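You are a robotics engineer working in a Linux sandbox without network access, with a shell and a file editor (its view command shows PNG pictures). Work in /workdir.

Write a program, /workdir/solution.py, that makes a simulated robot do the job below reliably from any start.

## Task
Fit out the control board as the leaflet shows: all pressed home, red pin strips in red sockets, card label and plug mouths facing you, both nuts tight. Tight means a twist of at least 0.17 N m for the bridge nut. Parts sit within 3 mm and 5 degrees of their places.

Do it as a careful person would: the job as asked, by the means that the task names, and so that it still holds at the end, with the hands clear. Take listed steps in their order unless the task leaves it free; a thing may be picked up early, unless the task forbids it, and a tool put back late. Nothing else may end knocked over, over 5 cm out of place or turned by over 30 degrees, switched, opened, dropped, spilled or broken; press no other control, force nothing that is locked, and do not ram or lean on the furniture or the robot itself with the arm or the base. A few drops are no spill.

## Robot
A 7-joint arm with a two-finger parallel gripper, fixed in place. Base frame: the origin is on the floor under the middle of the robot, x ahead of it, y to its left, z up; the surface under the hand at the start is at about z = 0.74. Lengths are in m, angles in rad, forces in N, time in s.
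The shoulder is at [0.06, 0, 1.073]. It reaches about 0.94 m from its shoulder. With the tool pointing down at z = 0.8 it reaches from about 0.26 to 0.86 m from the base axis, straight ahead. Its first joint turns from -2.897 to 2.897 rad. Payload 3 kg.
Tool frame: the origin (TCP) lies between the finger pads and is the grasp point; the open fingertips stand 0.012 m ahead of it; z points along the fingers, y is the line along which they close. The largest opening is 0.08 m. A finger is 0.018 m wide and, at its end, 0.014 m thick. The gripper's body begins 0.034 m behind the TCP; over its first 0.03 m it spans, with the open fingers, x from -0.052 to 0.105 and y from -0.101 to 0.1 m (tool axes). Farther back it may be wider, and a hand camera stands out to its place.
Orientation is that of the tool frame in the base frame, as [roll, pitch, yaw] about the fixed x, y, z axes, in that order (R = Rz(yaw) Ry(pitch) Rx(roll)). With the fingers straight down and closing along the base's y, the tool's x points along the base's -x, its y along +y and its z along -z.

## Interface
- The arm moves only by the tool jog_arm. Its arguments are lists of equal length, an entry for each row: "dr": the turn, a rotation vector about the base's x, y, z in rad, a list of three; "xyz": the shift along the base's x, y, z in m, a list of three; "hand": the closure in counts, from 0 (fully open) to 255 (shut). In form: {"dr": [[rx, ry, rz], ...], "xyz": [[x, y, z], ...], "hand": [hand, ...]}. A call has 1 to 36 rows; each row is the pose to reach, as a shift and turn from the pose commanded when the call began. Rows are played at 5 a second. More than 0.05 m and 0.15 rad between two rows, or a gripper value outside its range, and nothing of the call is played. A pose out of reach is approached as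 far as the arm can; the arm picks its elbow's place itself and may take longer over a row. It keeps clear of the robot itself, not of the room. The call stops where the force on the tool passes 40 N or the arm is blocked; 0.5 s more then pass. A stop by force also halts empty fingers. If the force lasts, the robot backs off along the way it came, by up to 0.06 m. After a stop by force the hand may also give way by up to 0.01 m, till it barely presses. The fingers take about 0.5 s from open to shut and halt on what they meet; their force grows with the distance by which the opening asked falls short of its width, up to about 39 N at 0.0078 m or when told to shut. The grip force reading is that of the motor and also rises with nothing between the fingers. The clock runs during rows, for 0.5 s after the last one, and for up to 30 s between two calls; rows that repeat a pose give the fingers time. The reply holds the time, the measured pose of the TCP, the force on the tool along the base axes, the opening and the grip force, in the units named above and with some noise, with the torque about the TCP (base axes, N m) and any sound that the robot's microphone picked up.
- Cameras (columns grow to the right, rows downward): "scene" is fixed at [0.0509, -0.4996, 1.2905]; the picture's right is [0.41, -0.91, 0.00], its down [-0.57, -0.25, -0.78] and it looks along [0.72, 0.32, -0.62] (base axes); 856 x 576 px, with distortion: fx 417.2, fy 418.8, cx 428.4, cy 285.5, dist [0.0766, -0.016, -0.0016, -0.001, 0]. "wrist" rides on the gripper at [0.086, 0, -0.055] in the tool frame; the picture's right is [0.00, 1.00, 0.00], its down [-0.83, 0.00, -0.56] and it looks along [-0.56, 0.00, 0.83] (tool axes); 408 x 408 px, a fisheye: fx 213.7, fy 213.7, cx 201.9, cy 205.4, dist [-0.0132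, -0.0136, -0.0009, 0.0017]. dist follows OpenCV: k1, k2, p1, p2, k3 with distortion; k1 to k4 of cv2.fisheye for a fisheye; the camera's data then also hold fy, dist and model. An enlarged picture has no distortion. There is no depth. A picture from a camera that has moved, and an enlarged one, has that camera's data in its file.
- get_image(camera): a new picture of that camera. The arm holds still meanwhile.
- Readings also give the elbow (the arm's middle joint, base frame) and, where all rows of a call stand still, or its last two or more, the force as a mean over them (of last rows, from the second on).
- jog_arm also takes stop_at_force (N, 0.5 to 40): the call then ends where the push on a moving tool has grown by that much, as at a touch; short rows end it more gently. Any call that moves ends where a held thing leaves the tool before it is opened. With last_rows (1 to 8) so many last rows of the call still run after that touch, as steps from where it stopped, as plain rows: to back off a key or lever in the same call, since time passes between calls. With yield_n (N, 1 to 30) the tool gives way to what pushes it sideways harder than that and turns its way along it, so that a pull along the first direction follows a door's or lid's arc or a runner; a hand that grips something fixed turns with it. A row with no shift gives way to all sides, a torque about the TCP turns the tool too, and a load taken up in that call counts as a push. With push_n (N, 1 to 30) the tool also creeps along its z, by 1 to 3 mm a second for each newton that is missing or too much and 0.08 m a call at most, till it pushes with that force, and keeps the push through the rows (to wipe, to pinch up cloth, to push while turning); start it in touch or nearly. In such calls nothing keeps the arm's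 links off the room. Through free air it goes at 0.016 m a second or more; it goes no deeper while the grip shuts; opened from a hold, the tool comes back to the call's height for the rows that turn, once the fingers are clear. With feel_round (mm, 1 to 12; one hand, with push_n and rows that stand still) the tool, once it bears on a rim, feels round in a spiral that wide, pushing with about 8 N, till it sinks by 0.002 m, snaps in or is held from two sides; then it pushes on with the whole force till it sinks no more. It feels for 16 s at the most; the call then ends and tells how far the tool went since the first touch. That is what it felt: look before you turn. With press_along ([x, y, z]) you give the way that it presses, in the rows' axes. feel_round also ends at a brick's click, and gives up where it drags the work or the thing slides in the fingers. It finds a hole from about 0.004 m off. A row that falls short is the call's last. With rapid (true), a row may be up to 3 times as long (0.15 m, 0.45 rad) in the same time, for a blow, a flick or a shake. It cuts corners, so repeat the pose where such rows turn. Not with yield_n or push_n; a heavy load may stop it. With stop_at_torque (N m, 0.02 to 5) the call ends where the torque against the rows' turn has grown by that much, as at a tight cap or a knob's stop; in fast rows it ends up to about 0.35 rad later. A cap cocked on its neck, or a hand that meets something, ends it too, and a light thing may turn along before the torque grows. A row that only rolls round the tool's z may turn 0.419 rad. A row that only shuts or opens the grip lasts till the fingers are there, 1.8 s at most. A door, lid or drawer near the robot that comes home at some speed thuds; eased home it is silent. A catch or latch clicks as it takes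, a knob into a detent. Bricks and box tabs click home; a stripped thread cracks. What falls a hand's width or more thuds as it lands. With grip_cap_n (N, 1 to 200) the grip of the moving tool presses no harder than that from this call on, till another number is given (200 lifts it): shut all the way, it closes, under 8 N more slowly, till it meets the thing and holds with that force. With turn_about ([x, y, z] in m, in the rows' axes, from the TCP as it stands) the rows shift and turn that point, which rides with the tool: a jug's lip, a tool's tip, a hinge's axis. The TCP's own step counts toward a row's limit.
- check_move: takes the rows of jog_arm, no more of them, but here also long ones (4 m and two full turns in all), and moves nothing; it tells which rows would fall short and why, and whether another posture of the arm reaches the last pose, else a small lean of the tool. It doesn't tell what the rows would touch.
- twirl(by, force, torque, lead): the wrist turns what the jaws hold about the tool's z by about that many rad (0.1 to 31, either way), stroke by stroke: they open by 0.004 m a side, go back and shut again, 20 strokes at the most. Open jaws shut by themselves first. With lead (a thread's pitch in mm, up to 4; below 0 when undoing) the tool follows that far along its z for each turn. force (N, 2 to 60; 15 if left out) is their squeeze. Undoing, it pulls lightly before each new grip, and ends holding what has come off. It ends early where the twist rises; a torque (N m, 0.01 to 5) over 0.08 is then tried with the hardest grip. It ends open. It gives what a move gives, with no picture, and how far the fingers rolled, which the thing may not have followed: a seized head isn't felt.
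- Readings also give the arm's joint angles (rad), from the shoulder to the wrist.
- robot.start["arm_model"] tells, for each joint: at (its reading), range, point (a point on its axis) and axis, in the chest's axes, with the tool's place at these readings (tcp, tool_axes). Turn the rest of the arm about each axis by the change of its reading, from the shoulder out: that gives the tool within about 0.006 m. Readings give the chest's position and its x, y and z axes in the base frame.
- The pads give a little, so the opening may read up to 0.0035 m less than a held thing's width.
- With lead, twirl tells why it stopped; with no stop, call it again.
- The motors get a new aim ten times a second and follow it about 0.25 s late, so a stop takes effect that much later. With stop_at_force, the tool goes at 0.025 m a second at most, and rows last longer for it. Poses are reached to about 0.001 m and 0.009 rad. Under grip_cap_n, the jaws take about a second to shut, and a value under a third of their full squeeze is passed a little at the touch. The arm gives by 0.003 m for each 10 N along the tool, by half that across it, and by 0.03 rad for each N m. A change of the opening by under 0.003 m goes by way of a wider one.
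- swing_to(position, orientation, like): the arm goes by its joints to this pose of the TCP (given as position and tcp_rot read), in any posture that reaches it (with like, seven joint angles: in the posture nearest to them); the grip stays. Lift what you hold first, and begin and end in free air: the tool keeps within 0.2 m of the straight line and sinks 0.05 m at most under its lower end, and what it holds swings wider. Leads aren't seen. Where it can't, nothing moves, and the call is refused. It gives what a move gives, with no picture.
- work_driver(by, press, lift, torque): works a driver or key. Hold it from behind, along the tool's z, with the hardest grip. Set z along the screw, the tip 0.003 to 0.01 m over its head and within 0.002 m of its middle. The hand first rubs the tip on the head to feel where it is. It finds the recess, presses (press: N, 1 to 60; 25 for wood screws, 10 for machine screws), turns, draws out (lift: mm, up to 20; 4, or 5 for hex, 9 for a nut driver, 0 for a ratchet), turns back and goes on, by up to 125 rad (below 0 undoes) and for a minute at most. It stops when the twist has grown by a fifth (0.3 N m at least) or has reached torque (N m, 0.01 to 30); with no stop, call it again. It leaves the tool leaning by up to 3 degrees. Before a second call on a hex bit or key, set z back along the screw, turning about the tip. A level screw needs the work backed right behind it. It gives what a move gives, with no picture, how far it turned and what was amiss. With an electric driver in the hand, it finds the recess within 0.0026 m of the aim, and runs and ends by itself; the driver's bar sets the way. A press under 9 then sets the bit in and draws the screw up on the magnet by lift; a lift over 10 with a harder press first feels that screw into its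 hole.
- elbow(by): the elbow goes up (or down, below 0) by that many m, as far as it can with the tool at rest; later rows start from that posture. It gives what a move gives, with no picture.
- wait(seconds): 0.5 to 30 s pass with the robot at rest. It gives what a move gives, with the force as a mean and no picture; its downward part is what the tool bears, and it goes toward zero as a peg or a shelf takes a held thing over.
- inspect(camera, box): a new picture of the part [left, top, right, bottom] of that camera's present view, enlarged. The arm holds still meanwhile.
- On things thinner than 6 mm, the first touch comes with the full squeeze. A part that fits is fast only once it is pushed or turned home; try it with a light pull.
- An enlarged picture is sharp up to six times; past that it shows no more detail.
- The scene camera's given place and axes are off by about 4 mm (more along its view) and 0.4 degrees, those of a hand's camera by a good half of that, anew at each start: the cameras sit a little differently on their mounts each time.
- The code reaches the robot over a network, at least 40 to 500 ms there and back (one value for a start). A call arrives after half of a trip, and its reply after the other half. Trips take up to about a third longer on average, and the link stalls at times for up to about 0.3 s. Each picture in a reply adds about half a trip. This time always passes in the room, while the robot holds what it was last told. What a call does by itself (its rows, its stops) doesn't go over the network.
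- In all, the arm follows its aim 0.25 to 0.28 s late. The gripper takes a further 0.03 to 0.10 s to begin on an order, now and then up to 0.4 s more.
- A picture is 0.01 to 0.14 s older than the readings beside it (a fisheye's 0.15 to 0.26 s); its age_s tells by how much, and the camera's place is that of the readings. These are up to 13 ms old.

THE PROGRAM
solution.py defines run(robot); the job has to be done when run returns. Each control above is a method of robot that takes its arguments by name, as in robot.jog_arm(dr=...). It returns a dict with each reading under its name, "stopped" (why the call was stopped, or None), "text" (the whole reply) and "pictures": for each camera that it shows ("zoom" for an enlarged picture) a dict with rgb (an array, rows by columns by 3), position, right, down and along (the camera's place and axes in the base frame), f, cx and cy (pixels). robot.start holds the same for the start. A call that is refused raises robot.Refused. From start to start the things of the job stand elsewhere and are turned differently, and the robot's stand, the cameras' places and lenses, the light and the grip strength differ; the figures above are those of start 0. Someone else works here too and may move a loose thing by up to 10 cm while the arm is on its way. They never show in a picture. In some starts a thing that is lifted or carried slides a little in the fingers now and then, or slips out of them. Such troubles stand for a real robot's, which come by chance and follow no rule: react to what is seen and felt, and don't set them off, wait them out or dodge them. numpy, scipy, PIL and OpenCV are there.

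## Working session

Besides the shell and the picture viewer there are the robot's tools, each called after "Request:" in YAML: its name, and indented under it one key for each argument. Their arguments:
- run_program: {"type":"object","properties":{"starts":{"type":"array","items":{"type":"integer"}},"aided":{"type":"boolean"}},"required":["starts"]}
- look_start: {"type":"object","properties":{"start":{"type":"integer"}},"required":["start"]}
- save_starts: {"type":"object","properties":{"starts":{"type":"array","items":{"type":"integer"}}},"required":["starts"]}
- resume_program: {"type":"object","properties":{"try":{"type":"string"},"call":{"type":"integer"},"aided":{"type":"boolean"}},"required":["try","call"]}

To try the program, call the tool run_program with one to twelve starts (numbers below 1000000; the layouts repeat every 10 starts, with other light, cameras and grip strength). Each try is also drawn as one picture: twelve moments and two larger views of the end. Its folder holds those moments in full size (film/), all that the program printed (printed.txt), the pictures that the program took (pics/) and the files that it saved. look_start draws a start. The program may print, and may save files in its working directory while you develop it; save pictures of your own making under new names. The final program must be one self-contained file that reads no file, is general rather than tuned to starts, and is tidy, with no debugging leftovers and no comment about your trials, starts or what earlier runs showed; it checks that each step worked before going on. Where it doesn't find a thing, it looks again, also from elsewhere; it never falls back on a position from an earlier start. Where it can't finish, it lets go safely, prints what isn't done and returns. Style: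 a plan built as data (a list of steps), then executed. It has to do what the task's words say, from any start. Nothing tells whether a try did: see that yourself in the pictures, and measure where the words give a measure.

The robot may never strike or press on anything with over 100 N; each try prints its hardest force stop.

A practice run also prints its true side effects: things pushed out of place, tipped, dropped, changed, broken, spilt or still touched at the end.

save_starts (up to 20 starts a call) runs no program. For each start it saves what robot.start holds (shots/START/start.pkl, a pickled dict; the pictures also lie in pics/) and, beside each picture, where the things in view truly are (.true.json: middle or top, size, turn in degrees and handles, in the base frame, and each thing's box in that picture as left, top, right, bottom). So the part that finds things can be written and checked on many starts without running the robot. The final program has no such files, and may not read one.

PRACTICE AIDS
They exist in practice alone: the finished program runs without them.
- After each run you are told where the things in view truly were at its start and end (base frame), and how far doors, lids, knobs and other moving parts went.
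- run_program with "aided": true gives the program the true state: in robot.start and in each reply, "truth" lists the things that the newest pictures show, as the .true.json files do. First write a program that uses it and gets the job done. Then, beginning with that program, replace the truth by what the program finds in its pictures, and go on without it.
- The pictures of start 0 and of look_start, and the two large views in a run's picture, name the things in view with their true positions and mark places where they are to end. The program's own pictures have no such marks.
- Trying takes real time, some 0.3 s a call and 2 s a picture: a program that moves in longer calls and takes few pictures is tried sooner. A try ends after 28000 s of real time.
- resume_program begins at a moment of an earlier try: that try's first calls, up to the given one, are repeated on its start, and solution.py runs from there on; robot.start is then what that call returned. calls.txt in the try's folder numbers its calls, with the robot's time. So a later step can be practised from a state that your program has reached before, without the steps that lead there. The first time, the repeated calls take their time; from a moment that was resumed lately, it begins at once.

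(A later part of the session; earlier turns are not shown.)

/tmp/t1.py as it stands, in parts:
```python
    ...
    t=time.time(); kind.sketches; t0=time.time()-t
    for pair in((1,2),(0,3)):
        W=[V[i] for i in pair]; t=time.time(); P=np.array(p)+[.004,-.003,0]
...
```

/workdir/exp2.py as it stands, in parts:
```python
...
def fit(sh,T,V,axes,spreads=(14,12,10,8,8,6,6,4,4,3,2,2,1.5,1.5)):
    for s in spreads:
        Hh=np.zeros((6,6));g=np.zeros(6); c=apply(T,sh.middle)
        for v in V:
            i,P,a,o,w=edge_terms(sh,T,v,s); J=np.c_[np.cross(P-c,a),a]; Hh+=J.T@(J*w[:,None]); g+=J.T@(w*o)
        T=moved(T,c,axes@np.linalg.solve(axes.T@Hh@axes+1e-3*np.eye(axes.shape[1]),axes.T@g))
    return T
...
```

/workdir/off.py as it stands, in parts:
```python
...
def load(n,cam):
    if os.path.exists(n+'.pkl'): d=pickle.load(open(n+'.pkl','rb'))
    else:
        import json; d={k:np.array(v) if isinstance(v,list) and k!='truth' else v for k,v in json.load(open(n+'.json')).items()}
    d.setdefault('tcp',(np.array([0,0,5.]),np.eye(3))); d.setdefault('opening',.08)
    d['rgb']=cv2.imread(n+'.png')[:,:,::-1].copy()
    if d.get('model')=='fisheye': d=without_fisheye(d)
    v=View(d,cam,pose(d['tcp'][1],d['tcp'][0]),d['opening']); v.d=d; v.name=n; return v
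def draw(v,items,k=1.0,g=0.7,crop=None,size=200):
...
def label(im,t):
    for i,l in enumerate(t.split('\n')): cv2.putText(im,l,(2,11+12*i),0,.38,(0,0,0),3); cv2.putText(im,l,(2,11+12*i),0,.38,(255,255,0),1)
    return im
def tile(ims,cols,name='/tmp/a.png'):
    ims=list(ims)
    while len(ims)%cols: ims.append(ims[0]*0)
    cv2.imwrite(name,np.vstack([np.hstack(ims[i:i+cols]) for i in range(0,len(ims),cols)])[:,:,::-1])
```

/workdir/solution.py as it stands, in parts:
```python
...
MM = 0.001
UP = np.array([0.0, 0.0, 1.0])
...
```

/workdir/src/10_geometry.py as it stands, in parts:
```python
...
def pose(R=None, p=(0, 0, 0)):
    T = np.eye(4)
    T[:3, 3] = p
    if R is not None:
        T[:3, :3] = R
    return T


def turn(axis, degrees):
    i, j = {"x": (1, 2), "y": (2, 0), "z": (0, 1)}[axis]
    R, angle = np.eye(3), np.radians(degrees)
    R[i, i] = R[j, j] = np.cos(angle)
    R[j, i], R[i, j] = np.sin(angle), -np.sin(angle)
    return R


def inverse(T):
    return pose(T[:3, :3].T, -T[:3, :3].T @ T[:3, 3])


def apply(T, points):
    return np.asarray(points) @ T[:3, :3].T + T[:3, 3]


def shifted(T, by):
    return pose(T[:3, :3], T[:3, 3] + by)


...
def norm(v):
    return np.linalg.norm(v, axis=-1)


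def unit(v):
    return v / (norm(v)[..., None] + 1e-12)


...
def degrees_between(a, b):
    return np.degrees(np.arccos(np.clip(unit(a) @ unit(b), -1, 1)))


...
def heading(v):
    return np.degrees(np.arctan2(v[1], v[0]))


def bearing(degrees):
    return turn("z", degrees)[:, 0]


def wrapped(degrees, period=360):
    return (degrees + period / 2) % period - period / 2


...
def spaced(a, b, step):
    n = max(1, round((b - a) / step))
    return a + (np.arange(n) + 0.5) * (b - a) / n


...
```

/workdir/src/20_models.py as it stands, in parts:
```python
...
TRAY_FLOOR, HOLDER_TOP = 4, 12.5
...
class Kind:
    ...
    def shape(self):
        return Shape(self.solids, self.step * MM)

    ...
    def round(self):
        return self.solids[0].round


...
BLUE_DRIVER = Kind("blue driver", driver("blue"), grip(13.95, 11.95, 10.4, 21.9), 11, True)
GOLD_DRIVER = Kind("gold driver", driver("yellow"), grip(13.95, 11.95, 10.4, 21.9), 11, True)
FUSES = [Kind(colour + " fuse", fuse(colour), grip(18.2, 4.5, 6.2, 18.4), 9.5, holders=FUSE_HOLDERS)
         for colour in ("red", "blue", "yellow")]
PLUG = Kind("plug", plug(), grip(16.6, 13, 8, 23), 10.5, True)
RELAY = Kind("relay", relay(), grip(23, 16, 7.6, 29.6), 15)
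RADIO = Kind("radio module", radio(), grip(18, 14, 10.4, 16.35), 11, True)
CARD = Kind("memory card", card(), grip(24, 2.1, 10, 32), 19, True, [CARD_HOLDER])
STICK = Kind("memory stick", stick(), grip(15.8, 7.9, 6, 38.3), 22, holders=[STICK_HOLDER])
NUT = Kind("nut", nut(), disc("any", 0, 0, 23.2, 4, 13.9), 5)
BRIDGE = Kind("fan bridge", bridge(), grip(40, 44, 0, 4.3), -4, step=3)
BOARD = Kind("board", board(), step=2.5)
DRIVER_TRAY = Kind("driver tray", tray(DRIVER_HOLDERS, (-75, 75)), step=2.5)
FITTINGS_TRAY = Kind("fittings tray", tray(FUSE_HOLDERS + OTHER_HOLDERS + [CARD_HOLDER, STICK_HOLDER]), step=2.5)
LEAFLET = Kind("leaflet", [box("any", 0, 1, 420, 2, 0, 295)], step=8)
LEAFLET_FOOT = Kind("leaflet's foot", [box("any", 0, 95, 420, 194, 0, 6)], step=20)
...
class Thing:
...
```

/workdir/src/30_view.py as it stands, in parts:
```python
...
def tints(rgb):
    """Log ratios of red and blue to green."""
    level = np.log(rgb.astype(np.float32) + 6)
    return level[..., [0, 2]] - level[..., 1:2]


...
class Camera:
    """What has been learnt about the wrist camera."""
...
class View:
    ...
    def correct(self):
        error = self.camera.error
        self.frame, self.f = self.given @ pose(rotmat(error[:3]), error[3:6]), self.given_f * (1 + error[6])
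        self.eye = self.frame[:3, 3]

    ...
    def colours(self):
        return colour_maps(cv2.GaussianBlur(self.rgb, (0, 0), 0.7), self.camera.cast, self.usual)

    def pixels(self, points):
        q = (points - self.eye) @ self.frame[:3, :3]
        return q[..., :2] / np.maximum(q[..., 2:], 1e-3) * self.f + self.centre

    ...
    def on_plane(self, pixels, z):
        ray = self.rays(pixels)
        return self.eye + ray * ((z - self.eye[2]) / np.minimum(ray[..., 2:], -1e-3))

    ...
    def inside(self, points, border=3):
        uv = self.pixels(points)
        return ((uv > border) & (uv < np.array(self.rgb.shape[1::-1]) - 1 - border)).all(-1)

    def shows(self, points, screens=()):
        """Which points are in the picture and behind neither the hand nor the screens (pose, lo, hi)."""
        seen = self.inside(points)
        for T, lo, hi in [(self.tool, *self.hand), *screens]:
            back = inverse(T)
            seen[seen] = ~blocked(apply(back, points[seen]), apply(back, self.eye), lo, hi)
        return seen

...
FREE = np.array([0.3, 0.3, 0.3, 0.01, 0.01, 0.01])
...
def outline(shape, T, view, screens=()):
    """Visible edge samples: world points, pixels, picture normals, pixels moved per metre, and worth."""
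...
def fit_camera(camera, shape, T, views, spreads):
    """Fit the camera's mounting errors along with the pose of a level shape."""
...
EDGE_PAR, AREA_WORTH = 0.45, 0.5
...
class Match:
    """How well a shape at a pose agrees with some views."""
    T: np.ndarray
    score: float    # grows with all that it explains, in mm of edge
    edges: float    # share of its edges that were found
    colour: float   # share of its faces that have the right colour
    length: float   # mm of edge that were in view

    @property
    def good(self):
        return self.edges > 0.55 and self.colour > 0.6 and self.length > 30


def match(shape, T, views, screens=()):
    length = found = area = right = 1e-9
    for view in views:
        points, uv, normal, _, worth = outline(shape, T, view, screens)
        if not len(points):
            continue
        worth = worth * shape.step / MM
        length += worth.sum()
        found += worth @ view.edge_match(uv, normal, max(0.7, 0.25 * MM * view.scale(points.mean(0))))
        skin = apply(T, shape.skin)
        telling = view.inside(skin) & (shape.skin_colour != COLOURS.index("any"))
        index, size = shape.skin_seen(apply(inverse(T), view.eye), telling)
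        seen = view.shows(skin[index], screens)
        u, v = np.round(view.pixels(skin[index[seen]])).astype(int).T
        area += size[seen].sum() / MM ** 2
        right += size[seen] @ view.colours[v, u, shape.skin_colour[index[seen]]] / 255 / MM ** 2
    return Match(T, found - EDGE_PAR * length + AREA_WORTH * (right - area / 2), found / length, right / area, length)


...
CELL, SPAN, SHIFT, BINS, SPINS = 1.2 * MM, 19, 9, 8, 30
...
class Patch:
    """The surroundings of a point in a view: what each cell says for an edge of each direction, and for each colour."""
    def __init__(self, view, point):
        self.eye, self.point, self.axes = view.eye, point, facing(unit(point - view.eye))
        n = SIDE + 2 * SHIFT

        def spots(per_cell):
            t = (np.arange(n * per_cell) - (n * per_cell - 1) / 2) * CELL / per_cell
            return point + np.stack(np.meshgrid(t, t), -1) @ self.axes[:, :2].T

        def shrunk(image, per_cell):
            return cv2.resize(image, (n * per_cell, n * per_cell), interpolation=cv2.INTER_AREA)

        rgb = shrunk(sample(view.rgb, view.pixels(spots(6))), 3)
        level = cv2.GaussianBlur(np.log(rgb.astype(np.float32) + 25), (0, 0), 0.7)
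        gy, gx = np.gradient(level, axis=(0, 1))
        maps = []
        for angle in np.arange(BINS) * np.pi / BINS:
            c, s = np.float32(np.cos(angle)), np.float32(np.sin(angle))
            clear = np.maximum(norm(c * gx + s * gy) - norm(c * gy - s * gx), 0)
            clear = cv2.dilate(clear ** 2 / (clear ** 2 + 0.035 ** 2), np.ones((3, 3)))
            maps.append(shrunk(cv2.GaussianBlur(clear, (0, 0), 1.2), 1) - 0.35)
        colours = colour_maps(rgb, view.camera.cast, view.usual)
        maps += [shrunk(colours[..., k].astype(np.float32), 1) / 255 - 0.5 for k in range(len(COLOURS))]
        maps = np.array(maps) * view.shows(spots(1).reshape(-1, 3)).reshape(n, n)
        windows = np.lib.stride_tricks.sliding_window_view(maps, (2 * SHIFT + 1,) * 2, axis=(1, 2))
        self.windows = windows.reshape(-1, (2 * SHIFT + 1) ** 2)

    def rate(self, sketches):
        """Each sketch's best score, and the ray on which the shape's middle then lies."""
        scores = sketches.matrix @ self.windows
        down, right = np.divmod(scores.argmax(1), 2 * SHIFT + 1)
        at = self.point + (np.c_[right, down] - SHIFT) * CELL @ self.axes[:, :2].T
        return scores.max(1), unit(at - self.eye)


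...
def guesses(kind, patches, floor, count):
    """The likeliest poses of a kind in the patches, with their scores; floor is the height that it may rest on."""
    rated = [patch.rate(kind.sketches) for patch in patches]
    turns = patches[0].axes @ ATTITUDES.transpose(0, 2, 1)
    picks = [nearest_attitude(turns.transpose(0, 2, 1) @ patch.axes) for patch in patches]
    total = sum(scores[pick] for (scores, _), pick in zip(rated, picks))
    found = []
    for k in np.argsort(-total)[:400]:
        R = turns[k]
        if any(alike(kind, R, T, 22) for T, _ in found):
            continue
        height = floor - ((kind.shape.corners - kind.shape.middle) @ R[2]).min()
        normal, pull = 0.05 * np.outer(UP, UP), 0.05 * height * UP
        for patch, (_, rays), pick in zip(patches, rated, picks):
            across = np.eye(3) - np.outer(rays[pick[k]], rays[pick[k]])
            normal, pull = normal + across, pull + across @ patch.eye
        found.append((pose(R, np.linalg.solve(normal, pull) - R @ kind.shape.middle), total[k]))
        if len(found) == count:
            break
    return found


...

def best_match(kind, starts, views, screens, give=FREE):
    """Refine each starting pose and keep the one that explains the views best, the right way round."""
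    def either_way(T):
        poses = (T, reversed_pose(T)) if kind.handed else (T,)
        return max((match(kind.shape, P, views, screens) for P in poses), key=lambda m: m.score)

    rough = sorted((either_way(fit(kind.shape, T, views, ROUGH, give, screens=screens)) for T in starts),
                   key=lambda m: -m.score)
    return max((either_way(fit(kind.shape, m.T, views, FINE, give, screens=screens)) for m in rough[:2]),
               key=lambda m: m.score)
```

View /tmp/a.png

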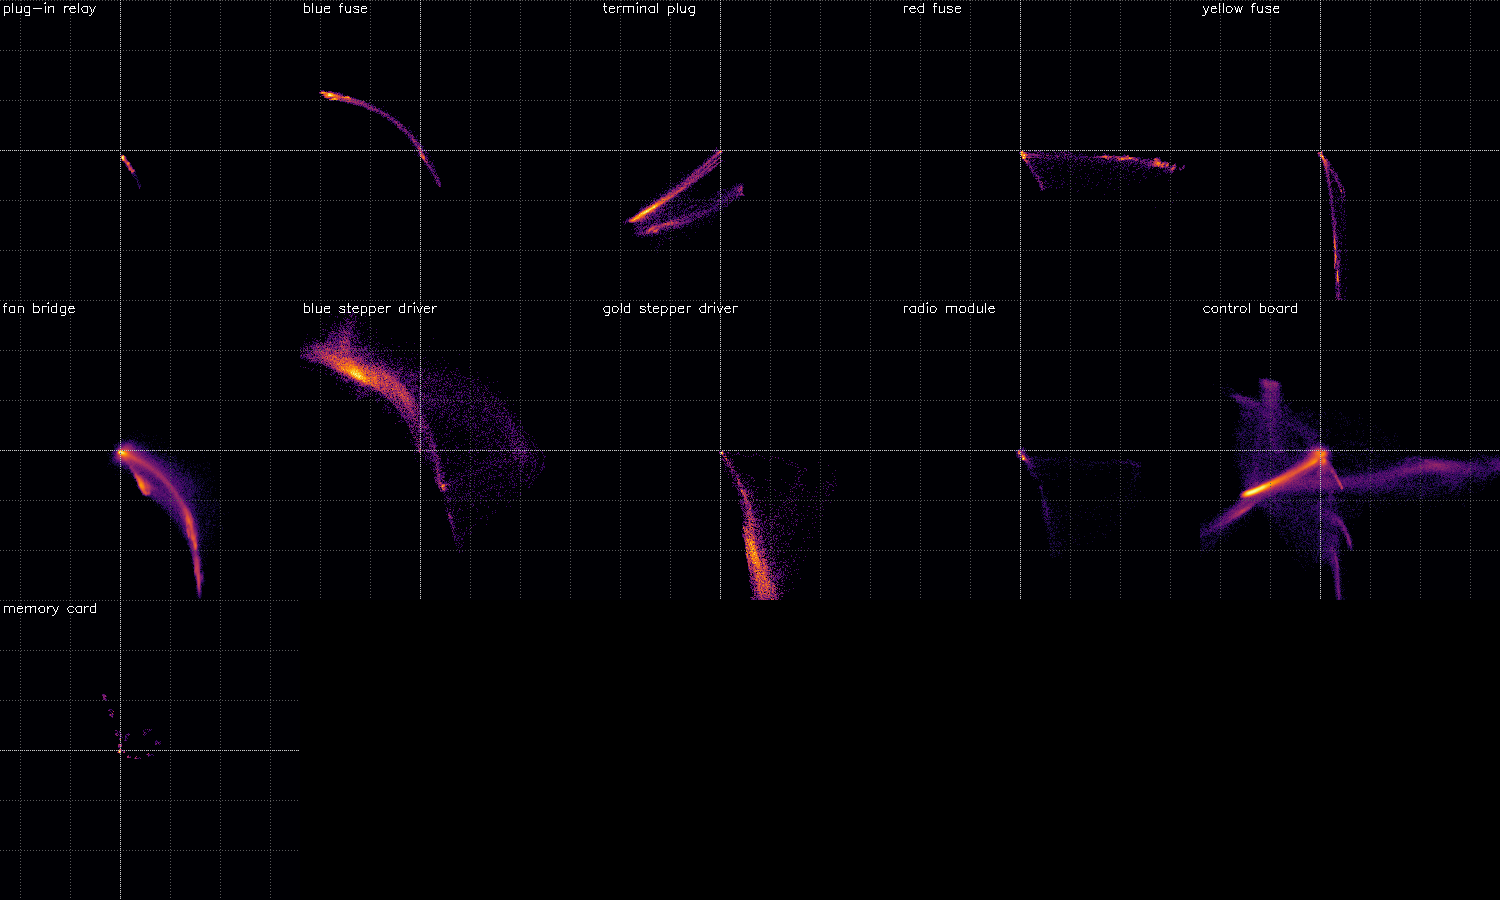

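```bash
cd /workdir && sed -i 's/for pair in((1,2),(0,3)):/for pair in((1,2),(0,-1)):/' /tmp/t1.py && python3 /tmp/t1.py | tail -7
cat > src/40_survey.py <<'E'


# ---------------------------------------------------------------- making sense of survey pictures

PLAN_CELL, PLAN_CORNER, PLAN_SIZE = 3 * MM, np.array([0.0, -0.99]), (420, 660)


def colour_cast(views):
    """The light's and the camera's tint, judged by the wooden table that fills most of the pictures."""
    tint = np.vstack([tints(view.rgb[::8, ::8]).reshape(-1, 2) for view in views])
    warmth = tint[:, 0] - tint[:, 1]
    return np.median(tint[(warmth > 0.3) & (warmth < 1.1)], axis=0) - WOOD_TINT


def colour_plan(views, height):
    """The colour maps of the table from above, each cell from the view that sees it finest."""
    cells = np.stack(np.meshgrid(*map(np.arange, PLAN_SIZE), indexing="ij"), -1) * PLAN_CELL + PLAN_CORNER
    points = np.c_[cells.reshape(-1, 2), np.full(cells[..., 0].size, height)]
    plan, finest = np.zeros((len(points), len(COLOURS)), np.uint8), np.zeros(len(points))
    for view in views:
        index = np.flatnonzero(view.shows(points))
        detail = view.f / norm(points[index] - view.eye)
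        index, detail = index[detail > finest[index]], detail[detail > finest[index]]
        u, v = np.round(view.pixels(points[index])).astype(int).T
        plan[index], finest[index] = view.colours[v, u], detail
    return {name: plan[:, k].reshape(PLAN_SIZE) / np.float32(255) for k, name in enumerate(COLOURS)}


def plan_cells(points):
    return np.round((np.asarray(points)[..., :2] - PLAN_CORNER) / PLAN_CELL).astype(np.int32)[..., ::-1]


def table_outline(plan):
    wood = cv2.morphologyEx((plan["wood"] > 0.6).astype(np.uint8), cv2.MORPH_OPEN, np.ones((9, 9)))
    contours = cv2.findContours(wood, cv2.RETR_EXTERNAL, cv2.CHAIN_APPROX_SIMPLE)[0]
    corners = cv2.boxPoints(cv2.minAreaRect(max(contours, key=cv2.contourArea)))
    return corners[:, ::-1] * PLAN_CELL + PLAN_CORNER


def rectangle(x0, x1, y0, y1):
    return np.array([[x0, y0, 0], [x1, y0, 0], [x1, y1, 0], [x0, y1, 0]]) * MM


def best_rectangle(mask, inner, outer, yaws):
    """The level pose at which the mask best fills the inner rectangle and leaves the rest of the outer one."""
    half = int(norm(outer).max() / PLAN_CELL) + 2
    best = (-1, None)
    for yaw in yaws:
        areas = np.zeros((2, 2 * half + 1, 2 * half + 1), np.float32)
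        for area, corners in zip(areas, (inner, outer)):
            cells = (corners @ turn("z", yaw).T)[:, 1::-1] / PLAN_CELL + half
            cv2.fillConvexPoly(area, np.round(cells * 16).astype(np.int32), 1, shift=4)
        around = areas[1] - areas[0]
        kernel = areas[0] / areas[0].sum() - 0.5 * around / around.sum()
        scores = cv2.filter2D(mask.astype(np.float32), -1, kernel, borderType=cv2.BORDER_CONSTANT)
        cell = np.unravel_index(scores.argmax(), scores.shape)
        if scores[cell] > best[0]:
            best = scores[cell], pose(turn("z", yaw), (*(np.array(cell) * PLAN_CELL + PLAN_CORNER), 0))
    return best


def find_fixtures(views, tiles, level):
    """The table's outline, and the board, trays and leaflet (None for one that isn't found)."""
    plan = colour_plan(views + tiles, level + 10 * MM)
    table = table_outline(plan)
    free = cv2.fillConvexPoly(np.zeros(PLAN_SIZE, np.float32), plan_cells(table), 1)

    def place(mask, wide, deep, yaws, kinds, quarters):
        inner = rectangle(-wide / 2, wide / 2, -deep / 2, deep / 2)
        outer = rectangle(-wide / 2 - 15, wide / 2 + 15, -deep / 2 - 15, deep / 2 + 15)
        score, T = best_rectangle(mask * free, inner, outer, yaws)
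        if score < 0.4:
            return None
        cv2.fillConvexPoly(free, plan_cells(apply(T, outer)), 0)
        T = shifted(T, level * UP)
        near = [view for view in tiles if view.inside(apply(T, inner * [[[0]], [[0.8]]]).reshape(-1, 3)).any()]
        trials = [(match(kind.shape, fit(kind.shape, T @ pose(turn("z", 90 * k)), near, 2 * ROUGH[::2], ON_TABLE), near), kind)
                  for kind in kinds for k in quarters]
        best, kind = max(trials, key=lambda trial: trial[0].edges + trial[0].colour)
        return Thing(kind, fit(kind.shape, best.T, near, ROUGH, ON_TABLE))

    found = {BOARD: place(plan["green"], 230, 135, range(0, 180, 2), [BOARD], (0, 2))}
    trays = [DRIVER_TRAY, FITTINGS_TRAY]
    for _ in range(2):
        thing = place(plan["grey"], 250, 250, range(0, 90, 2), trays, range(4))
        if thing:
            found[thing.kind] = thing
            trays.remove(thing.kind)
    found.update(dict.fromkeys(trays))
    paper = np.maximum(plan["white"], plan["grey"]) * free
    score, T = best_rectangle(paper, rectangle(-205, 205, 0, 15), rectangle(-245, 245, -18, 15), range(-130, -49, 2))
    T = shifted(T, (level + 7 * MM) * UP) @ pose(turn("x", -LEAFLET_LEAN))
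    T = fit(LEAFLET.shape, T, views + tiles, np.r_[4 * ROUGH, ROUGH[3:]], ON_TABLE)
    found[LEAFLET] = Thing(LEAFLET, T) if score > 0.4 else None
    return table, found


def foot_of(leaflet, level):
    T = leaflet.T @ pose(turn("x", LEAFLET_LEAN))
    return Thing(LEAFLET_FOOT, pose(T[:3, :3], (*T[:2, 3], level)))


def find_bridge(views, things, level):
    """The bridge's pose from its orange plate, which may lie aslant on something."""
    plan = colour_plan(views, level + 14 * MM)
    mask = plan["orange"].copy()
    for thing in things:
        if thing.kind is LEAFLET:
            cv2.fillConvexPoly(mask, plan_cells(apply(foot_of(thing, level).T, rectangle(-300, 300, 0, 600))), 0)
    mask = np.maximum(mask, plan["black"] * cv2.dilate(cv2.erode(mask, np.ones((3, 3))), np.ones((17, 17))))
    score, T = best_rectangle(mask, rectangle(-116, 116, -22, 22), rectangle(-131, 131, -37, 37), range(0, 180, 2))
    if score < 0.4:
        return None
    T = shifted(T, (level + 11 * MM) * UP)
    near = [view for view in views if view.inside(apply(T, BRIDGE.shape.corners)).any()]
    starts = [fit(BRIDGE.shape, T @ pose(turn("x", roll)), near, 2.5 * ROUGH[::2]) for roll in (0, -15, 15)]
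    return best_match(BRIDGE, starts, near, ())


def silhouette(view, points):
    return cv2.convexHull(np.round(np.clip(view.pixels(points), -4000, 4000)).astype(np.int32))


def strays(view, things, table, level):
    """Places in a view where something shows that none of the known things explains, with its size in mm squared."""
    size, scale = view.rgb.shape[:2], view.scale(view.on_plane(np.array(view.rgb.shape[1::-1]) / 2, level))
    hues = [COLOURS.index(name) for name in ("blue", "purple", "red", "green", "yellow")]
    known = np.zeros((len(COLOURS), *size), np.uint8)
    busy, covered, circuit = np.zeros((3, *size), np.uint8)
    for thing in things:
        if thing.kind in (LEAFLET, LEAFLET_FOOT) or thing.kind.grip:
            cv2.fillConvexPoly(covered, silhouette(view, apply(thing.T, thing.kind.shape.corners)), 1)
            continue
        cv2.fillConvexPoly(circuit if thing.kind is BOARD else known[-1], silhouette(view, apply(thing.T, thing.kind.solids[0].corners)), 1)
        for solid in thing.kind.solids[1:]:
            for mask in (busy, known[COLOURS.index(solid.colour)]):
                cv2.fillConvexPoly(mask, silhouette(view, apply(thing.T, solid.corners)), 1)

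    def kernel(mm):
        return cv2.getStructuringElement(cv2.MORPH_ELLIPSE, (2 * max(1, round(mm * MM * scale / 2)) + 1,) * 2)

    def opened(mask, mm):
        return cv2.morphologyEx(mask.astype(np.uint8), cv2.MORPH_OPEN, kernel(mm))

    light = view.rgb.max(-1)
    pcb = np.median(light[circuit > 0]) if circuit.any() else 0
    odd = np.zeros(size, np.uint8)
    for k in hues:
        hued = (view.colours[..., k] > 170) & (cv2.dilate(known[k], kernel(4)) == 0)
        if COLOURS[k] == "green":
            hued &= (cv2.dilate(circuit, kernel(6)) == 0) | (light > 1.7 * pcb)
        odd |= opened(hued, 3)
    busy = cv2.dilate(busy, kernel(6))
    odd |= opened((circuit > 0) & (busy == 0) & (view.colours[..., COLOURS.index("metal")] > 200) & (light > 1.3 * pcb), 8)
    gy, gx = np.gradient(view.soft, axis=(0, 1))
    odd |= (np.sqrt(gx * gx + gy * gy).max(-1) > 0.055) & (busy == 0) & (circuit == 0)
    ground = view.on_plane(np.stack(np.meshgrid(np.arange(0, size[1], 4), np.arange(0, size[0], 4)), -1), level)
    valid = view.shows(ground.reshape(-1, 3)).reshape(ground.shape[:2]) & (inset_in(table, ground) > 12 * MM)
    valid = cv2.erode(cv2.resize(valid.astype(np.uint8), size[::-1], interpolation=cv2.INTER_NEAREST), np.ones((11, 11)))
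    odd = cv2.morphologyEx(odd * valid * (cv2.dilate(covered, kernel(7)) == 0), cv2.MORPH_CLOSE, kernel(9))
    places = []
    for contour in cv2.findContours(odd, cv2.RETR_EXTERNAL, cv2.CHAIN_APPROX_NONE)[0]:
        ground = view.on_plane(contour[:, 0], level + 11 * MM)[:, :2].astype(np.float32)
        (x, y), sides, angle = cv2.minAreaRect(ground)
        area = cv2.contourArea(cv2.convexHull(ground)) / MM ** 2
        if area > 30 and min(sides) > 3 * MM:
            along, length = bearing(angle + 90 * (sides[1] > sides[0])), max(sides)
            places += [(np.array([x, y, level + 11 * MM]) + t * along, area) for t in spaced(-length / 2, length / 2, 26 * MM)]
    return places


def inset_in(corners, points):
    """How far points lie inside a convex outline."""
    inward = unit(np.roll(corners, -1, 0) - corners)[:, ::-1] * [-1, 1]
    inward *= np.sign(inward[0] @ (corners.mean(0) - corners[0]))
    return (points[..., :2] @ inward.T - (corners * inward).sum(1)).min(-1)
E
cat > /tmp/t2.py <<'E'
exec(open('/workdir/off.py').read())
TR=pickle.load(open('truth.pkl','rb')); out={}
for s in map(int,sys.argv[1:]):
    cam=Camera(); t=time.time()
    tiles=[load(f[:-4],cam) for f in sorted(glob.glob(f'runs/008_start{s}/S[0-9][0-9][0-9].png'))]
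    wide=[load(f'runs/008_start{s}/S{k}',cam) for k in range(3)]
    cam.cast=colour_cast(tiles)
    table,F=find_fixtures(wide,tiles,.74); t1=time.time()-t
    C=[load(f[:-4],cam) for f in sorted(glob.glob(f'runs/008_start{s}/C*.png'))]
    B=F[BOARD]; B0=B.T.copy(); B.T=fit_camera(cam,BOARD.shape,B.T,C,np.r_[1.4*ROUGH,FINE]); m=match(BOARD.shape,B.T,C)
    for v in tiles+wide: v.correct()
    for k in(DRIVER_TRAY,FITTINGS_TRAY,LEAFLET):
        F[k].T[2,3]+=B.T[2,3]-.74; F[k].T=fit(k.shape,F[k].T,tiles,ROUGH[2:],ON_TABLE)
    br=find_bridge(tiles,list(F.values()),B.T[2,3]); t2=time.time()-t
    print(s,'%.1f %.1f'%(t1,t2),np.round(table.min(0),2),np.round(table.max(0),2),'err',np.round(cam.error*1e3,1),'e%.2f c%.2f'%(m.edges,m.colour),np.round((B.T-B0)[:3,3]*1e3,1))
    print('   ',*['%s %s %.1f;'%(k.name[:6],np.round(t.T[:3,3],4),heading(t.T[:3,0])) for k,t in F.items()])
    tb=[t for t in TR[s] if 'bridge' in t['name']][0]
    print('    bridge e%.2f c%.2f'%(br.edges,br.colour),np.round(apply(br.T,BRIDGE.shape.middle)-tb['centre'],3),round(degrees_between(br.T[:3,2],UP)),tb['tilt'],round(wrapped(heading(br.T[:3,0])-tb['yaw'],180)),[(t['centre'],t['yaw']) for t in TR[s] if t['name']=='control board'])
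    pickle.dump((cam.error,cam.cast,table,{k.name:t.T for k,t in F.items()},br.T),open(f'/tmp/fix{s}.pkl','wb'))
E
python3 /tmp/t2.py 0 1 2 3 4 > /tmp/o1 2>&1 & python3 /tmp/t2.py 5 6 7 8 9 > /tmp/o2 2>&1; wait; cat /tmp/o1 /tmp/o2
```

```text
radio 0.63 0.46 1.25 [373, 352, 317, 313, 289, 286] score 379 e 0.94 c 0.92 [0.523  0.1    0.7402] [ 2.000e-01  1.000e-01 -1.593e+02] 23
nut 0.52 0.47 1.01 [223, 221, 218, 217, 215, 213] score 181 e 0.65 c 0.77 [ 0.486  -0.2204  0.7578] [-179.9   -0.   124.5] 0
nut 0.52 0.31 0.88 [288, 286, 284, 283, 280, 276] score 241 e 0.67 c 0.87 [ 0.4861 -0.2206  0.7581] [ 1.793e+02 -1.000e-01  4.000e-01] 0
card 0.41 0.58 1.18 [269, 232, 210, 165, 159, 159] score 226 e 0.80 c 0.63 [ 0.5795 -0.317   0.7446] [ -7.5  -1.5 -94. ] 240
card 0.41 0.48 1.07 [271, 237, 224, 214, 206, 205] score 190 e 0.71 c 0.68 [ 0.5797 -0.316   0.7738] [179.8  -5.4 -90.1] 102
usb 0.41 0.49 0.97 [272, 239, 201, 200, 186, 182] score 238 e 0.82 c 0.94 [ 0.5811 -0.3742  0.7457] [  0.   -0.1 -90.4] 0
usb 0.41 0.44 0.88 [204, 180, 176, 173, 171, 159] score 194 e 0.86 c 0.94 [ 0.5827 -0.3749  0.7458] [  2.   -0.2 -90.5] 0
0 19.8 26.3 [ 0.24 -0.69] [1.03 0.68] err [ 2.1  0.8  0.6 -0.1  0.6  1.  -0.7] e0.93 c0.91 [0.1 0.2 0. ]
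    board [0.6554 0.0122 0.74  ] -86.3; fittin [ 0.6508 -0.2861  0.74  ] -90.1; driver [0.6507 0.2837 0.74  ] -90.0; leafle [0.8054 0.0232 0.747 ] -92.5;
    bridge e0.91 c0.86 [-0.     0.001  0.   ] 1 0 0 [([0.656, 0.012, 0.77], -86.0)]
1 17.4 23.6 [ 0.24 -0.63] [1.02 0.73] err [-8.   2.7 -1.4 -1.  -1.4 -0.5 -4.2] e0.93 c0.90 [0.5 0.7 0.7]
    board [0.6458 0.061  0.7407] -91.8; fittin [ 0.6516 -0.2369  0.7407] -90.0; driver [0.6514 0.3333 0.7407] -90.0; leafle [ 0.806  -0.0304  0.7477] -90.2;
    bridge e0.92 c0.86 [ 0.    -0.     0.001] 1 0 0 [([0.646, 0.061, 0.77], -92.0)]
2 15.9 23.4 [ 0.25 -0.58] [1.03 0.78] err [ 1.8 -0.6 -3.  -0.2 -0.5 -0.7 -6.3] e0.93 c0.91 [-1.6  0.2 -0.2]
    board [0.6476 0.1023 0.7398] -94.6; fittin [ 0.6513 -0.1865  0.7398] -90.0; driver [0.6506 0.3836 0.7398] -89.8; leafle [0.8256 0.0903 0.7468] -89.8;
    bridge e0.92 c0.87 [-0.001 -0.001 -0.   ] 3 0 0 [([0.648, 0.103, 0.77], -95.0)]
3 16.2 22.6 [ 0.25 -0.68] [1.02 0.68] err [ 2.5  1.9  6.1 -1.1  1.8 -3.8  4.7] e0.92 c0.91 [ 0.6  0.  -0.5]
    board [ 0.6691 -0.0032  0.7395] -86.1; fittin [ 0.6505 -0.2871  0.7395] -90.0; driver [0.6503 0.2823 0.7395] -90.0; leafle [ 0.8148 -0.0237  0.7465] -90.0;
    bridge e0.90 c0.90 [-0.    -0.001 -0.   ] 5 6 0 [([0.669, -0.003, 0.77], -86.0)]
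4 14.8 21.6 [ 0.24 -0.64] [1.03 0.73] err [-1.8 -0.2  1.8  1.1 -1.8  3.8  0.9] e0.91 c0.91 [-0.7  0.8 -0.6]
    board [0.6837 0.0507 0.7394] -90.0; fittin [ 0.6516 -0.2364  0.7394] -90.0; driver [0.6512 0.3336 0.7394] -89.9; leafle [0.8015 0.0678 0.7464] -88.2;
    bridge e0.91 c0.88 [ 0.  0. -0.] 4 3 0 [([0.684, 0.05, 0.77], -90.0)]
5 22.1 29.7 [ 0.24 -0.64] [1.03 0.73] err [-3.4 -1.   0.6  0.9 -0.8  4.7 -5.7] e0.90 c0.92 [ 1.2  0.5 -0. ]
    board [0.6614 0.053  0.74  ] 88.0; fittin [ 0.6521 -0.2417  0.74  ] -90.1; driver [0.6473 0.3536 0.74  ] -88.5; leafle [0.8157 0.0248 0.747 ] -89.8;
    bridge e0.87 c0.92 [ 0.    -0.     0.001] 7 7 0 [([0.662, 0.053, 0.77], 88.0)]
6 18.3 27.1 [ 0.25 -0.68] [1.03 0.68] err [ 2.3 -1.5  4.3  1.8 -0.7 -0.8 -0.7] e0.94 c0.92 [-2.1  2.8 -0.6]
    board [ 0.5189 -0.0328  0.7394] 3.6; fittin [ 0.629  -0.3105  0.7394] -84.5; driver [0.6466 0.2892 0.7394] -90.0; leafle [0.808  0.0114 0.7464] -89.4;
    bridge e0.92 c0.90 [-0.001 -0.001  0.   ] 18 20 0 [([0.519, -0.033, 0.77], 4.0)]
7 15.0 23.9 [ 0.25 -0.68] [1.02 0.68] err [-10.6 -19.4   2.    2.4  -4.9  -1.7   3.3] e0.85 c0.88 [-2.5 -2.5 -1.7]
    board [0.579  0.0098 0.7383] -165.8; fittin [ 0.6543 -0.2845  0.7383] -90.0; driver [0.6536 0.2847 0.7383] -89.9; leafle [0.8138 0.0023 0.7453] -90.0;
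    bridge e0.88 c0.89 [ 0.003 -0.004 -0.003] 3 2 0 [([0.578, 0.009, 0.77], -166.0)]
8 19.1 26.0 [ 0.25 -0.58] [1.03 0.78] err [-0.3 -0.1 -4.  -0.  -0.5  3.2 -9.2] e0.94 c0.90 [-0.7  0.1 -0.1]
    board [0.634  0.094  0.7399] -85.7; fittin [ 0.6524 -0.1864  0.7399] -89.9; driver [0.6604 0.3813 0.7399] -89.4; leafle [0.8134 0.0977 0.7469] -89.9;
    bridge e0.90 c0.91 [ 0.001 -0.001  0.002] 5 4 0 [([0.633, 0.094, 0.77], -86.0)]
9 17.6 22.1 [ 0.24 -0.64] [1.02 0.73] err [-2.6  2.1  1.  -0.8  0.1  0.8 -8.9] e0.90 c0.90 [0.9 0.8 0.5]
    board [0.6603 0.0476 0.7405] -90.0; fittin [ 0.65   -0.2375  0.7405] -90.0; driver [0.6163 0.347  0.7405] -102.9; leafle [0.8083 0.0807 0.7475] -90.1;
    bridge e0.92 c0.91 [-0.001 -0.001  0.001] 0 0 0 [([0.661, 0.048, 0.77], -90.0)]
```

```bash
cd /workdir && cat > /tmp/t3.py <<'E'
exec(open('/workdir/off.py').read())
for s in map(int,sys.argv[1:]):
    cam=Camera(); e,cam.cast,table,F,br=pickle.load(open(f'/tmp/fix{s}.pkl','rb')); cam.error=e.copy()
    C=[load(f[:-4],cam) for f in sorted(glob.glob(f'runs/008_start{s}/C*.png'))]
    T=fit_camera(cam,BOARD.shape,F['board'],C,np.r_[ROUGH,ROUGH,FINE,FINE])
    print(s,np.round(cam.error*1e3,1),np.round(T[2,3],4),' '.join('%.2f'%(1e3*norm(apply(fit(BOARD.shape,T,[v],FINE,[1e-6,1e-6,1e-6,.01,.01,1e-7]),BOARD.shape.middle)-apply(T,BOARD.shape.middle))) for v in C),'%.2f'%match(BOARD.shape,T,C).edges)
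E
python3 /tmp/t3.py 0 1 2 3 4 5 6 7 8 9
```

```text
0 [ 2.1  0.8  0.5 -0.1  0.6  1.  -0.6] 0.74 0.14 0.12 0.22 0.25 0.05 0.14 0.06 0.12 0.07 0.06 0.93
1 [-8.   2.7 -1.4 -1.  -1.4 -0.5 -4.2] 0.7407 0.09 0.08 0.04 0.05 0.18 0.04 0.05 0.14 0.12 0.06 0.93
2 [ 1.8 -0.6 -3.  -0.2 -0.5 -0.7 -6.4] 0.7398 0.38 0.20 0.17 0.08 0.14 0.05 0.13 0.28 0.07 0.09 0.93
3 [ 2.5  2.   6.  -1.1  1.8 -3.8  4.9] 0.7395 0.02 0.07 0.51 0.38 0.18 0.10 0.07 0.20 0.15 0.23 0.92
4 [-1.9 -0.1  1.5  1.  -1.9  3.9  0.4] 0.7394 0.25 0.19 0.63 0.26 0.60 0.16 0.51 0.36 0.42 0.21 0.91
5 [-3.4 -1.   0.6  0.9 -0.8  4.7 -5.7] 0.74 0.10 0.12 0.07 0.14 0.03 0.06 0.12 0.14 0.17 0.10 0.90
6 [ 2.3 -1.5  4.3  1.8 -0.7 -0.8 -0.7] 0.7394 0.10 0.17 0.15 0.10 0.29 0.21 0.03 0.04 0.07 0.15 0.94
7 [-1.6 -8.   2.2 -0.2 -2.7 -4.2  0.5] 0.7405 0.25 0.06 0.38 0.18 0.21 0.10 0.09 0.07 0.86 0.33 0.90
8 [-0.2 -0.1 -4.  -0.  -0.4  3.2 -9.3] 0.7399 0.23 0.07 0.01 0.04 0.08 0.18 0.14 0.28 0.22 0.13 0.94
9 [-2.9  2.1  0.9 -0.8  0.1  0.8 -8.9] 0.7405 0.12 0.17 0.10 0.19 1.09 0.20 0.23 0.24 0.48 0.21 0.89
```

```bash
cd /workdir && cat > src/45_world.py <<'E'


# ---------------------------------------------------------------- what stands where

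MAP_CORNER, MAP_SIZE, TALL = np.array([-0.1, -1.0]), (1300, 2000), 3.0


class Heights:
    """A map, by the mm, of how high things rise; walls and shelves beyond the table count as tall."""

    def __init__(self, table, level, things):
        self.map = np.full(MAP_SIZE, TALL, np.float32)
        self.map[:int((table[:, 0].min() + 0.1 - MAP_CORNER[0]) / MM)] = level
        middle = table.mean(0)
        cv2.fillConvexPoly(self.map, self.cells(table + 0.02 * unit(middle - table))[:, ::-1], level)
        slabs = [slab for thing in things for slab in self.slabs(thing)]
        for top, corners in sorted(slabs, key=lambda slab: slab[0]):
            cv2.fillConvexPoly(self.map, cv2.convexHull(self.cells(corners, 16)[:, ::-1]), float(top), shift=4)

    @staticmethod
    def slabs(thing):
        """A thing's solids, sliced so that each slice has a nearly level top."""
        doubt = 0 if thing.exact else 2 * MM
        for solid in thing.kind.solids:
            corners, size = solid.corners, solid.hi - solid.lo
            rise = np.abs(thing.T[2, :3])
            axis = np.argmax(np.where(rise < 0.98, size * rise, 0))
            cuts = np.linspace(solid.lo[axis], solid.hi[axis], int(size[axis] * rise[axis] * (rise[axis] < 0.98) / (3 * MM)) + 2)
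            for a, b in zip(cuts, cuts[1:]):
                piece = corners.copy()
                piece[:, axis] = np.clip(piece[:, axis], a, b)
                piece = apply(thing.T, piece)
                yield piece[:, 2].max() + doubt, piece + doubt * unit(piece - piece.mean(0))

    @staticmethod
    def cells(points, fine=1):
        return np.round((points[..., :2] - MAP_CORNER) * (fine / MM)).astype(np.int32)

    def at(self, points, grown=None):
        i, j = np.moveaxis(self.cells(points), -1, 0)
        return (self.map if grown is None else grown)[np.clip(i, 0, MAP_SIZE[0] - 1), np.clip(j, 0, MAP_SIZE[1] - 1)]

    def grown(self, mm):
        return cv2.dilate(self.map, cv2.getStructuringElement(cv2.MORPH_ELLIPSE, (2 * mm + 1,) * 2))

    @cached_property
    def near(self):
        return self.grown(1)

    @cached_property
    def wide(self):
        return self.grown(4) + 3 * MM

    def gap(self, points, grown=None):
        """How far the points could all sink before one touches."""
        return (points[..., 2] - self.at(points, grown)).min(-1)


class World:
    def __init__(self):
        self.table, self.level = None, 0.74
        self.fixtures, self.loose, self.fitted = {}, [], []
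        self.maps = {}

    @property
    def things(self):
        return [*self.fixtures.values(), *self.fitted, *self.loose]

    def heights(self, *without):
        things = [thing for thing in self.things if thing not in without]
        key = b"".join(thing.T.tobytes() + bytes([thing.exact]) for thing in things)
        if key not in self.maps:
            self.maps = dict(list(self.maps.items())[-1:] + [(key, Heights(self.table, self.level, things))])
        return self.maps[key]

    def screens(self, point, *without):
        """The solids of other things that stand near enough to a point to hide some of it."""
        screens = []
        for thing in self.things:
            lo, hi = thing.kind.shape.core
            local = apply(inverse(thing.T), point)
            near = norm(np.maximum(np.maximum(lo - local, local - hi), 0)) < (0.3 if thing.kind is LEAFLET else 0.06)
            if near.any() and thing not in without:
                screens.append((thing.T, lo[near], hi[near]))
        return screens

    def floor(self, point):
        """The height of the table, tray or board under a point."""
        for thing in self.fixtures.values():
            base, local = thing.kind.solids[0], apply(inverse(thing.T), point)
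            if thing.kind is not LEAFLET and (local > base.lo)[:2].all() and (local < base.hi)[:2].all():
                return thing.T[2, 3] + base.hi[2]
        return self.level

    def holders(self, kind):
        """Poses of a kind with its tips at the mouths of its holders, and how deep each holder is."""
        tray_pose = self.fixtures[FITTINGS_TRAY].T
        return [(tray_pose @ pose(p=np.array([x, y, top]) * MM), min(top - TRAY_FLOOR, kind.tongue) * MM)
                for x, y, _, _, top in kind.holders]

    def identify(self, kinds, point, views, *without, tries=4):
        """Each plausible kind's best match near a point, the best first."""
        patches, screens = [Patch(view, point) for view in views], self.screens(point, *without)
        floor, heights = self.floor(point) + 0.4 * MM, self.heights(*self.loose)
        rated = []
        for kind in kinds:
            if max(patch.area(kind.solids[0].colour) for patch in patches) > 12 or kind in (RELAY, RADIO, NUT):
                rated.append((kind, guesses(kind, patches, floor, tries)))
        best = max([found[0][1] for _, found in rated], default=0)
        matches = []
        for kind, found in rated:
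            held = [shifted(T, -depth * UP) for T, depth in self.holders(kind)]
            starts = [T for T in held if norm(apply(T, kind.shape.middle) - point) < 20 * MM]
            starts += [T for T, score in found if score > 0.6 * best]
            if starts:
                give = FREE if len(views) > 1 else np.array([0.1, 0.1, 0.3, 0.01, 0.01, 0.0002])
                matches.append((kind, best_match(kind, starts, views, screens, give,
                                                 lambda T: len(views) * likelihood(kind, T, heights, floor))))
        return sorted(matches, key=lambda found: -found[1].score)


def likelihood(kind, T, heights, floor):
    """A bonus for standing upright, less what speaks against a pose that floats or is sunk in the ground."""
    points = apply(T, kind.shape.corners)
    floating = heights.gap(apply(T, kind.shape.cloud), heights.near) - 2 * MM
    sunk = floor - points[:, 2].min() - 2 * MM
    return 12 * (T[2, 2] > 0.95) - 15 * np.clip(max(floating, sunk) / MM, 0, 4)


def find_parts(world, views, wanted):
    """Add to the world's loose things what the views show of the wanted kinds."""
    wanted, tried = list(wanted), []
    while wanted:
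        places = [place for view in views for place in strays(view, world.things, world.table, world.level)]
        found = []
        for point, _ in sorted(places, key=lambda place: -place[1]):
            if any(norm(point - other) < 9 * MM for other in tried):
                continue
            tried.append(point)
            point = point + (world.floor(point) - world.level) * UP
            showing = best_views(views, point, world.screens(point))
            if showing:
                found += world.identify(dict.fromkeys(wanted), point, showing)
                found[:] = [(kind, m) for kind, m in found if m.fair]
        count = len(wanted)
        for kind, m in sorted(found, key=lambda item: -item[1].score / item[1].views):
            thing = Thing(kind, m.T)
            if kind in wanted and not any(overlap(thing, other) for other in world.loose + world.fitted):
                wanted.remove(kind)
                world.loose.append(thing)
                thing.match = m
        if len(wanted) == count:
            break
    return wanted


def best_views(views, point, screens):
    """The finest view of a point, and another from a different side if there is one."""
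    around = point + 12 * MM * np.array([[0, 0, 0], [1, 0, 0], [-1, 0, 0], [0, 1, 0], [0, -1, 0]])
    rated = [(view.shows(around).mean() * view.f / norm(point - view.eye) ** 2, k) for k, view in enumerate(views)
             if view.shows(around).mean() > 0.7 and view.shows(around[:1] + 8 * MM * UP, screens).all()]
    showing = [views[k] for _, k in sorted(rated, reverse=True)]
    return showing[:1] + [view for view in showing if degrees_between(view.eye - point, showing[0].eye - point) > 20][:1]


def overlap(a, b):
    """Whether two things would take up much the same room."""
    for one, other in ((a, b), (b, a)):
        local = apply(inverse(other.T) @ one.T, one.kind.shape.skin)
        corners = other.kind.shape.corners
        if ((local > corners.min(0)) & (local < corners.max(0))).all(1).mean() > 0.2:
            return True
    return False
E
python3 - <<'E'
import re
def sub(f,a,b,n=1):
    s=open(f).read(); assert a in s,(f,a); open(f,'w').write(s.replace(a,b) if n==0 else s.replace(a,b,n))
f='/workdir/src/30_view.py'
sub(f,"""    length: float   # mm of edge that were in view
""","""    length: float   # mm of edge that were in view
    views: int

    @property
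    def fair(self):
        return self.edges > 0.45 and self.colour > 0.5 and self.score > 12 * self.views
""")
sub(f,"    return Match(T, found - EDGE_PAR * length + AREA_WORTH * (right - area / 2), found / length, right / area, length)","    score = found - EDGE_PAR * length + AREA_WORTH * (right - area / 2)\n    return Match(T, score, found / length, right / area, length, len(views))")
sub(f,"""        windows = np.lib""","""        self.colours = maps[BINS:]
        windows = np.lib""")
sub(f,"""    def rate(self, sketches):""","""    def area(self, colour):
        \"\"\"The mm squared that have a colour, near the middle.\"\"\"
        return (self.colours[COLOURS.index(colour), 14:-14, 14:-14] > 0.1).sum() * (CELL / MM) ** 2

    def rate(self, sketches):""")
sub(f,"def best_match(kind, starts, views, screens, give=FREE):","def best_match(kind, starts, views, screens, give=FREE, bonus=lambda T: 0):")
sub(f,"""        return max((match(kind.shape, P, views, screens) for P in poses), key=lambda m: m.score)
""","""        best = max((match(kind.shape, P, views, screens) for P in poses), key=lambda m: m.score)
        best.score += bonus(T)
        return best
""")
sub(f,"""    total = sum(scores[pick] for (scores, _), pick in zip(rated, picks))
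""","""    total = sum(scores[pick] + 15 * (turns[:, 2, 2] > 0.97) for (scores, _), pick in zip(rated, picks))
""")
f='/workdir/src/20_models.py'
sub(f,"""    @property
    def round(self):""","""    @property
    def tongue(self):
        \"\"\"How far it goes into a socket, in mm.\"\"\"
        return min([solid.lo[2] / MM for solid in self.solids if solid.lo[2] > 0] + [12])

    @property
    def round(self):""")
E
cat > /tmp/t4.py <<'E'
exec(open('/workdir/off.py').read())
TR=pickle.load(open('truth.pkl','rb')); ims=[]
KIT=[BLUE_DRIVER]*4+[GOLD_DRIVER]*2+FUSES+[PLUG]*3+[STICK,CARD,RADIO,RELAY,NUT,NUT]
for s in map(int,sys.argv[2:]):
    cam=Camera(); w=World(); cam.error,cam.cast,w.table,F,br=pickle.load(open(f'/tmp/fix{s}.pkl','rb')); t=time.time()
    tiles=[load(f[:-4],cam) for f in sorted(glob.glob(f'runs/008_start{s}/S[0-9][0-9][0-9].png'))]
    w.fixtures={k:Thing(k,F[k.name],True) for k in(BOARD,DRIVER_TRAY,FITTINGS_TRAY,LEAFLET)}; w.level=F['board'][2,3]
    w.fixtures[LEAFLET_FOOT]=foot_of(w.fixtures[LEAFLET],w.level); w.loose=[Thing(BRIDGE,br,True)]
    n=sum(len(strays(v,w.things,w.table,w.level)) for v in tiles)
    miss=find_parts(w,tiles,KIT); bad=[]
    for th in w.loose[1:]:
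        tr=min(TR[s],key=lambda u:norm(np.array(u['centre'])-th.middle)); d=norm(np.array(tr['centre'])-th.middle)
        if th.kind not in(NUT,CARD,STICK) and(d>.004 or abs(tr['tilt']-th.tilt)>12 or not all(x in tr['name'] for x in th.kind.name.split())): bad.append((th.kind.name,tr['name'],round(d*1e3),tr['tilt'],round(th.tilt)))
        if th.kind in(NUT,CARD,STICK) and th.tilt>10: bad.append((th.kind.name,round(th.tilt)))
        v=best_views(tiles,th.middle,[])[0]; m=th.match
        ims.append(label(draw(v,[(th.kind.shape,th.T)],crop=(th.middle,.022),size=100),'%d %s\n%.0f %.2f %.2f'%(s,th.kind.name[:8],m.score/m.views,m.edges,m.colour)))
    ims+=[ims[0]*0]*len(miss)
    print(s,'%.0fs'%(time.time()-t),n,'missing',[k.name for k in miss],bad,flush=True)
    pickle.dump([(th.kind.name,th.T) for th in w.loose],open(f'/tmp/loose{s}.pkl','wb'))
tile(ims,18,sys.argv[1])
E
python3 /tmp/t4.py /tmp/a.png 0 1 2 3 4 > /tmp/o1 2>&1 & python3 /tmp/t4.py /tmp/b.png 5 6 7 8 9 > /tmp/o2 2>&1; wait; cat /tmp/o1 /tmp/o2
```

```text
Still running in the background as job /tmp/bash_jobs.1000/dd0bb4aca4b3 (pid 3588).
```

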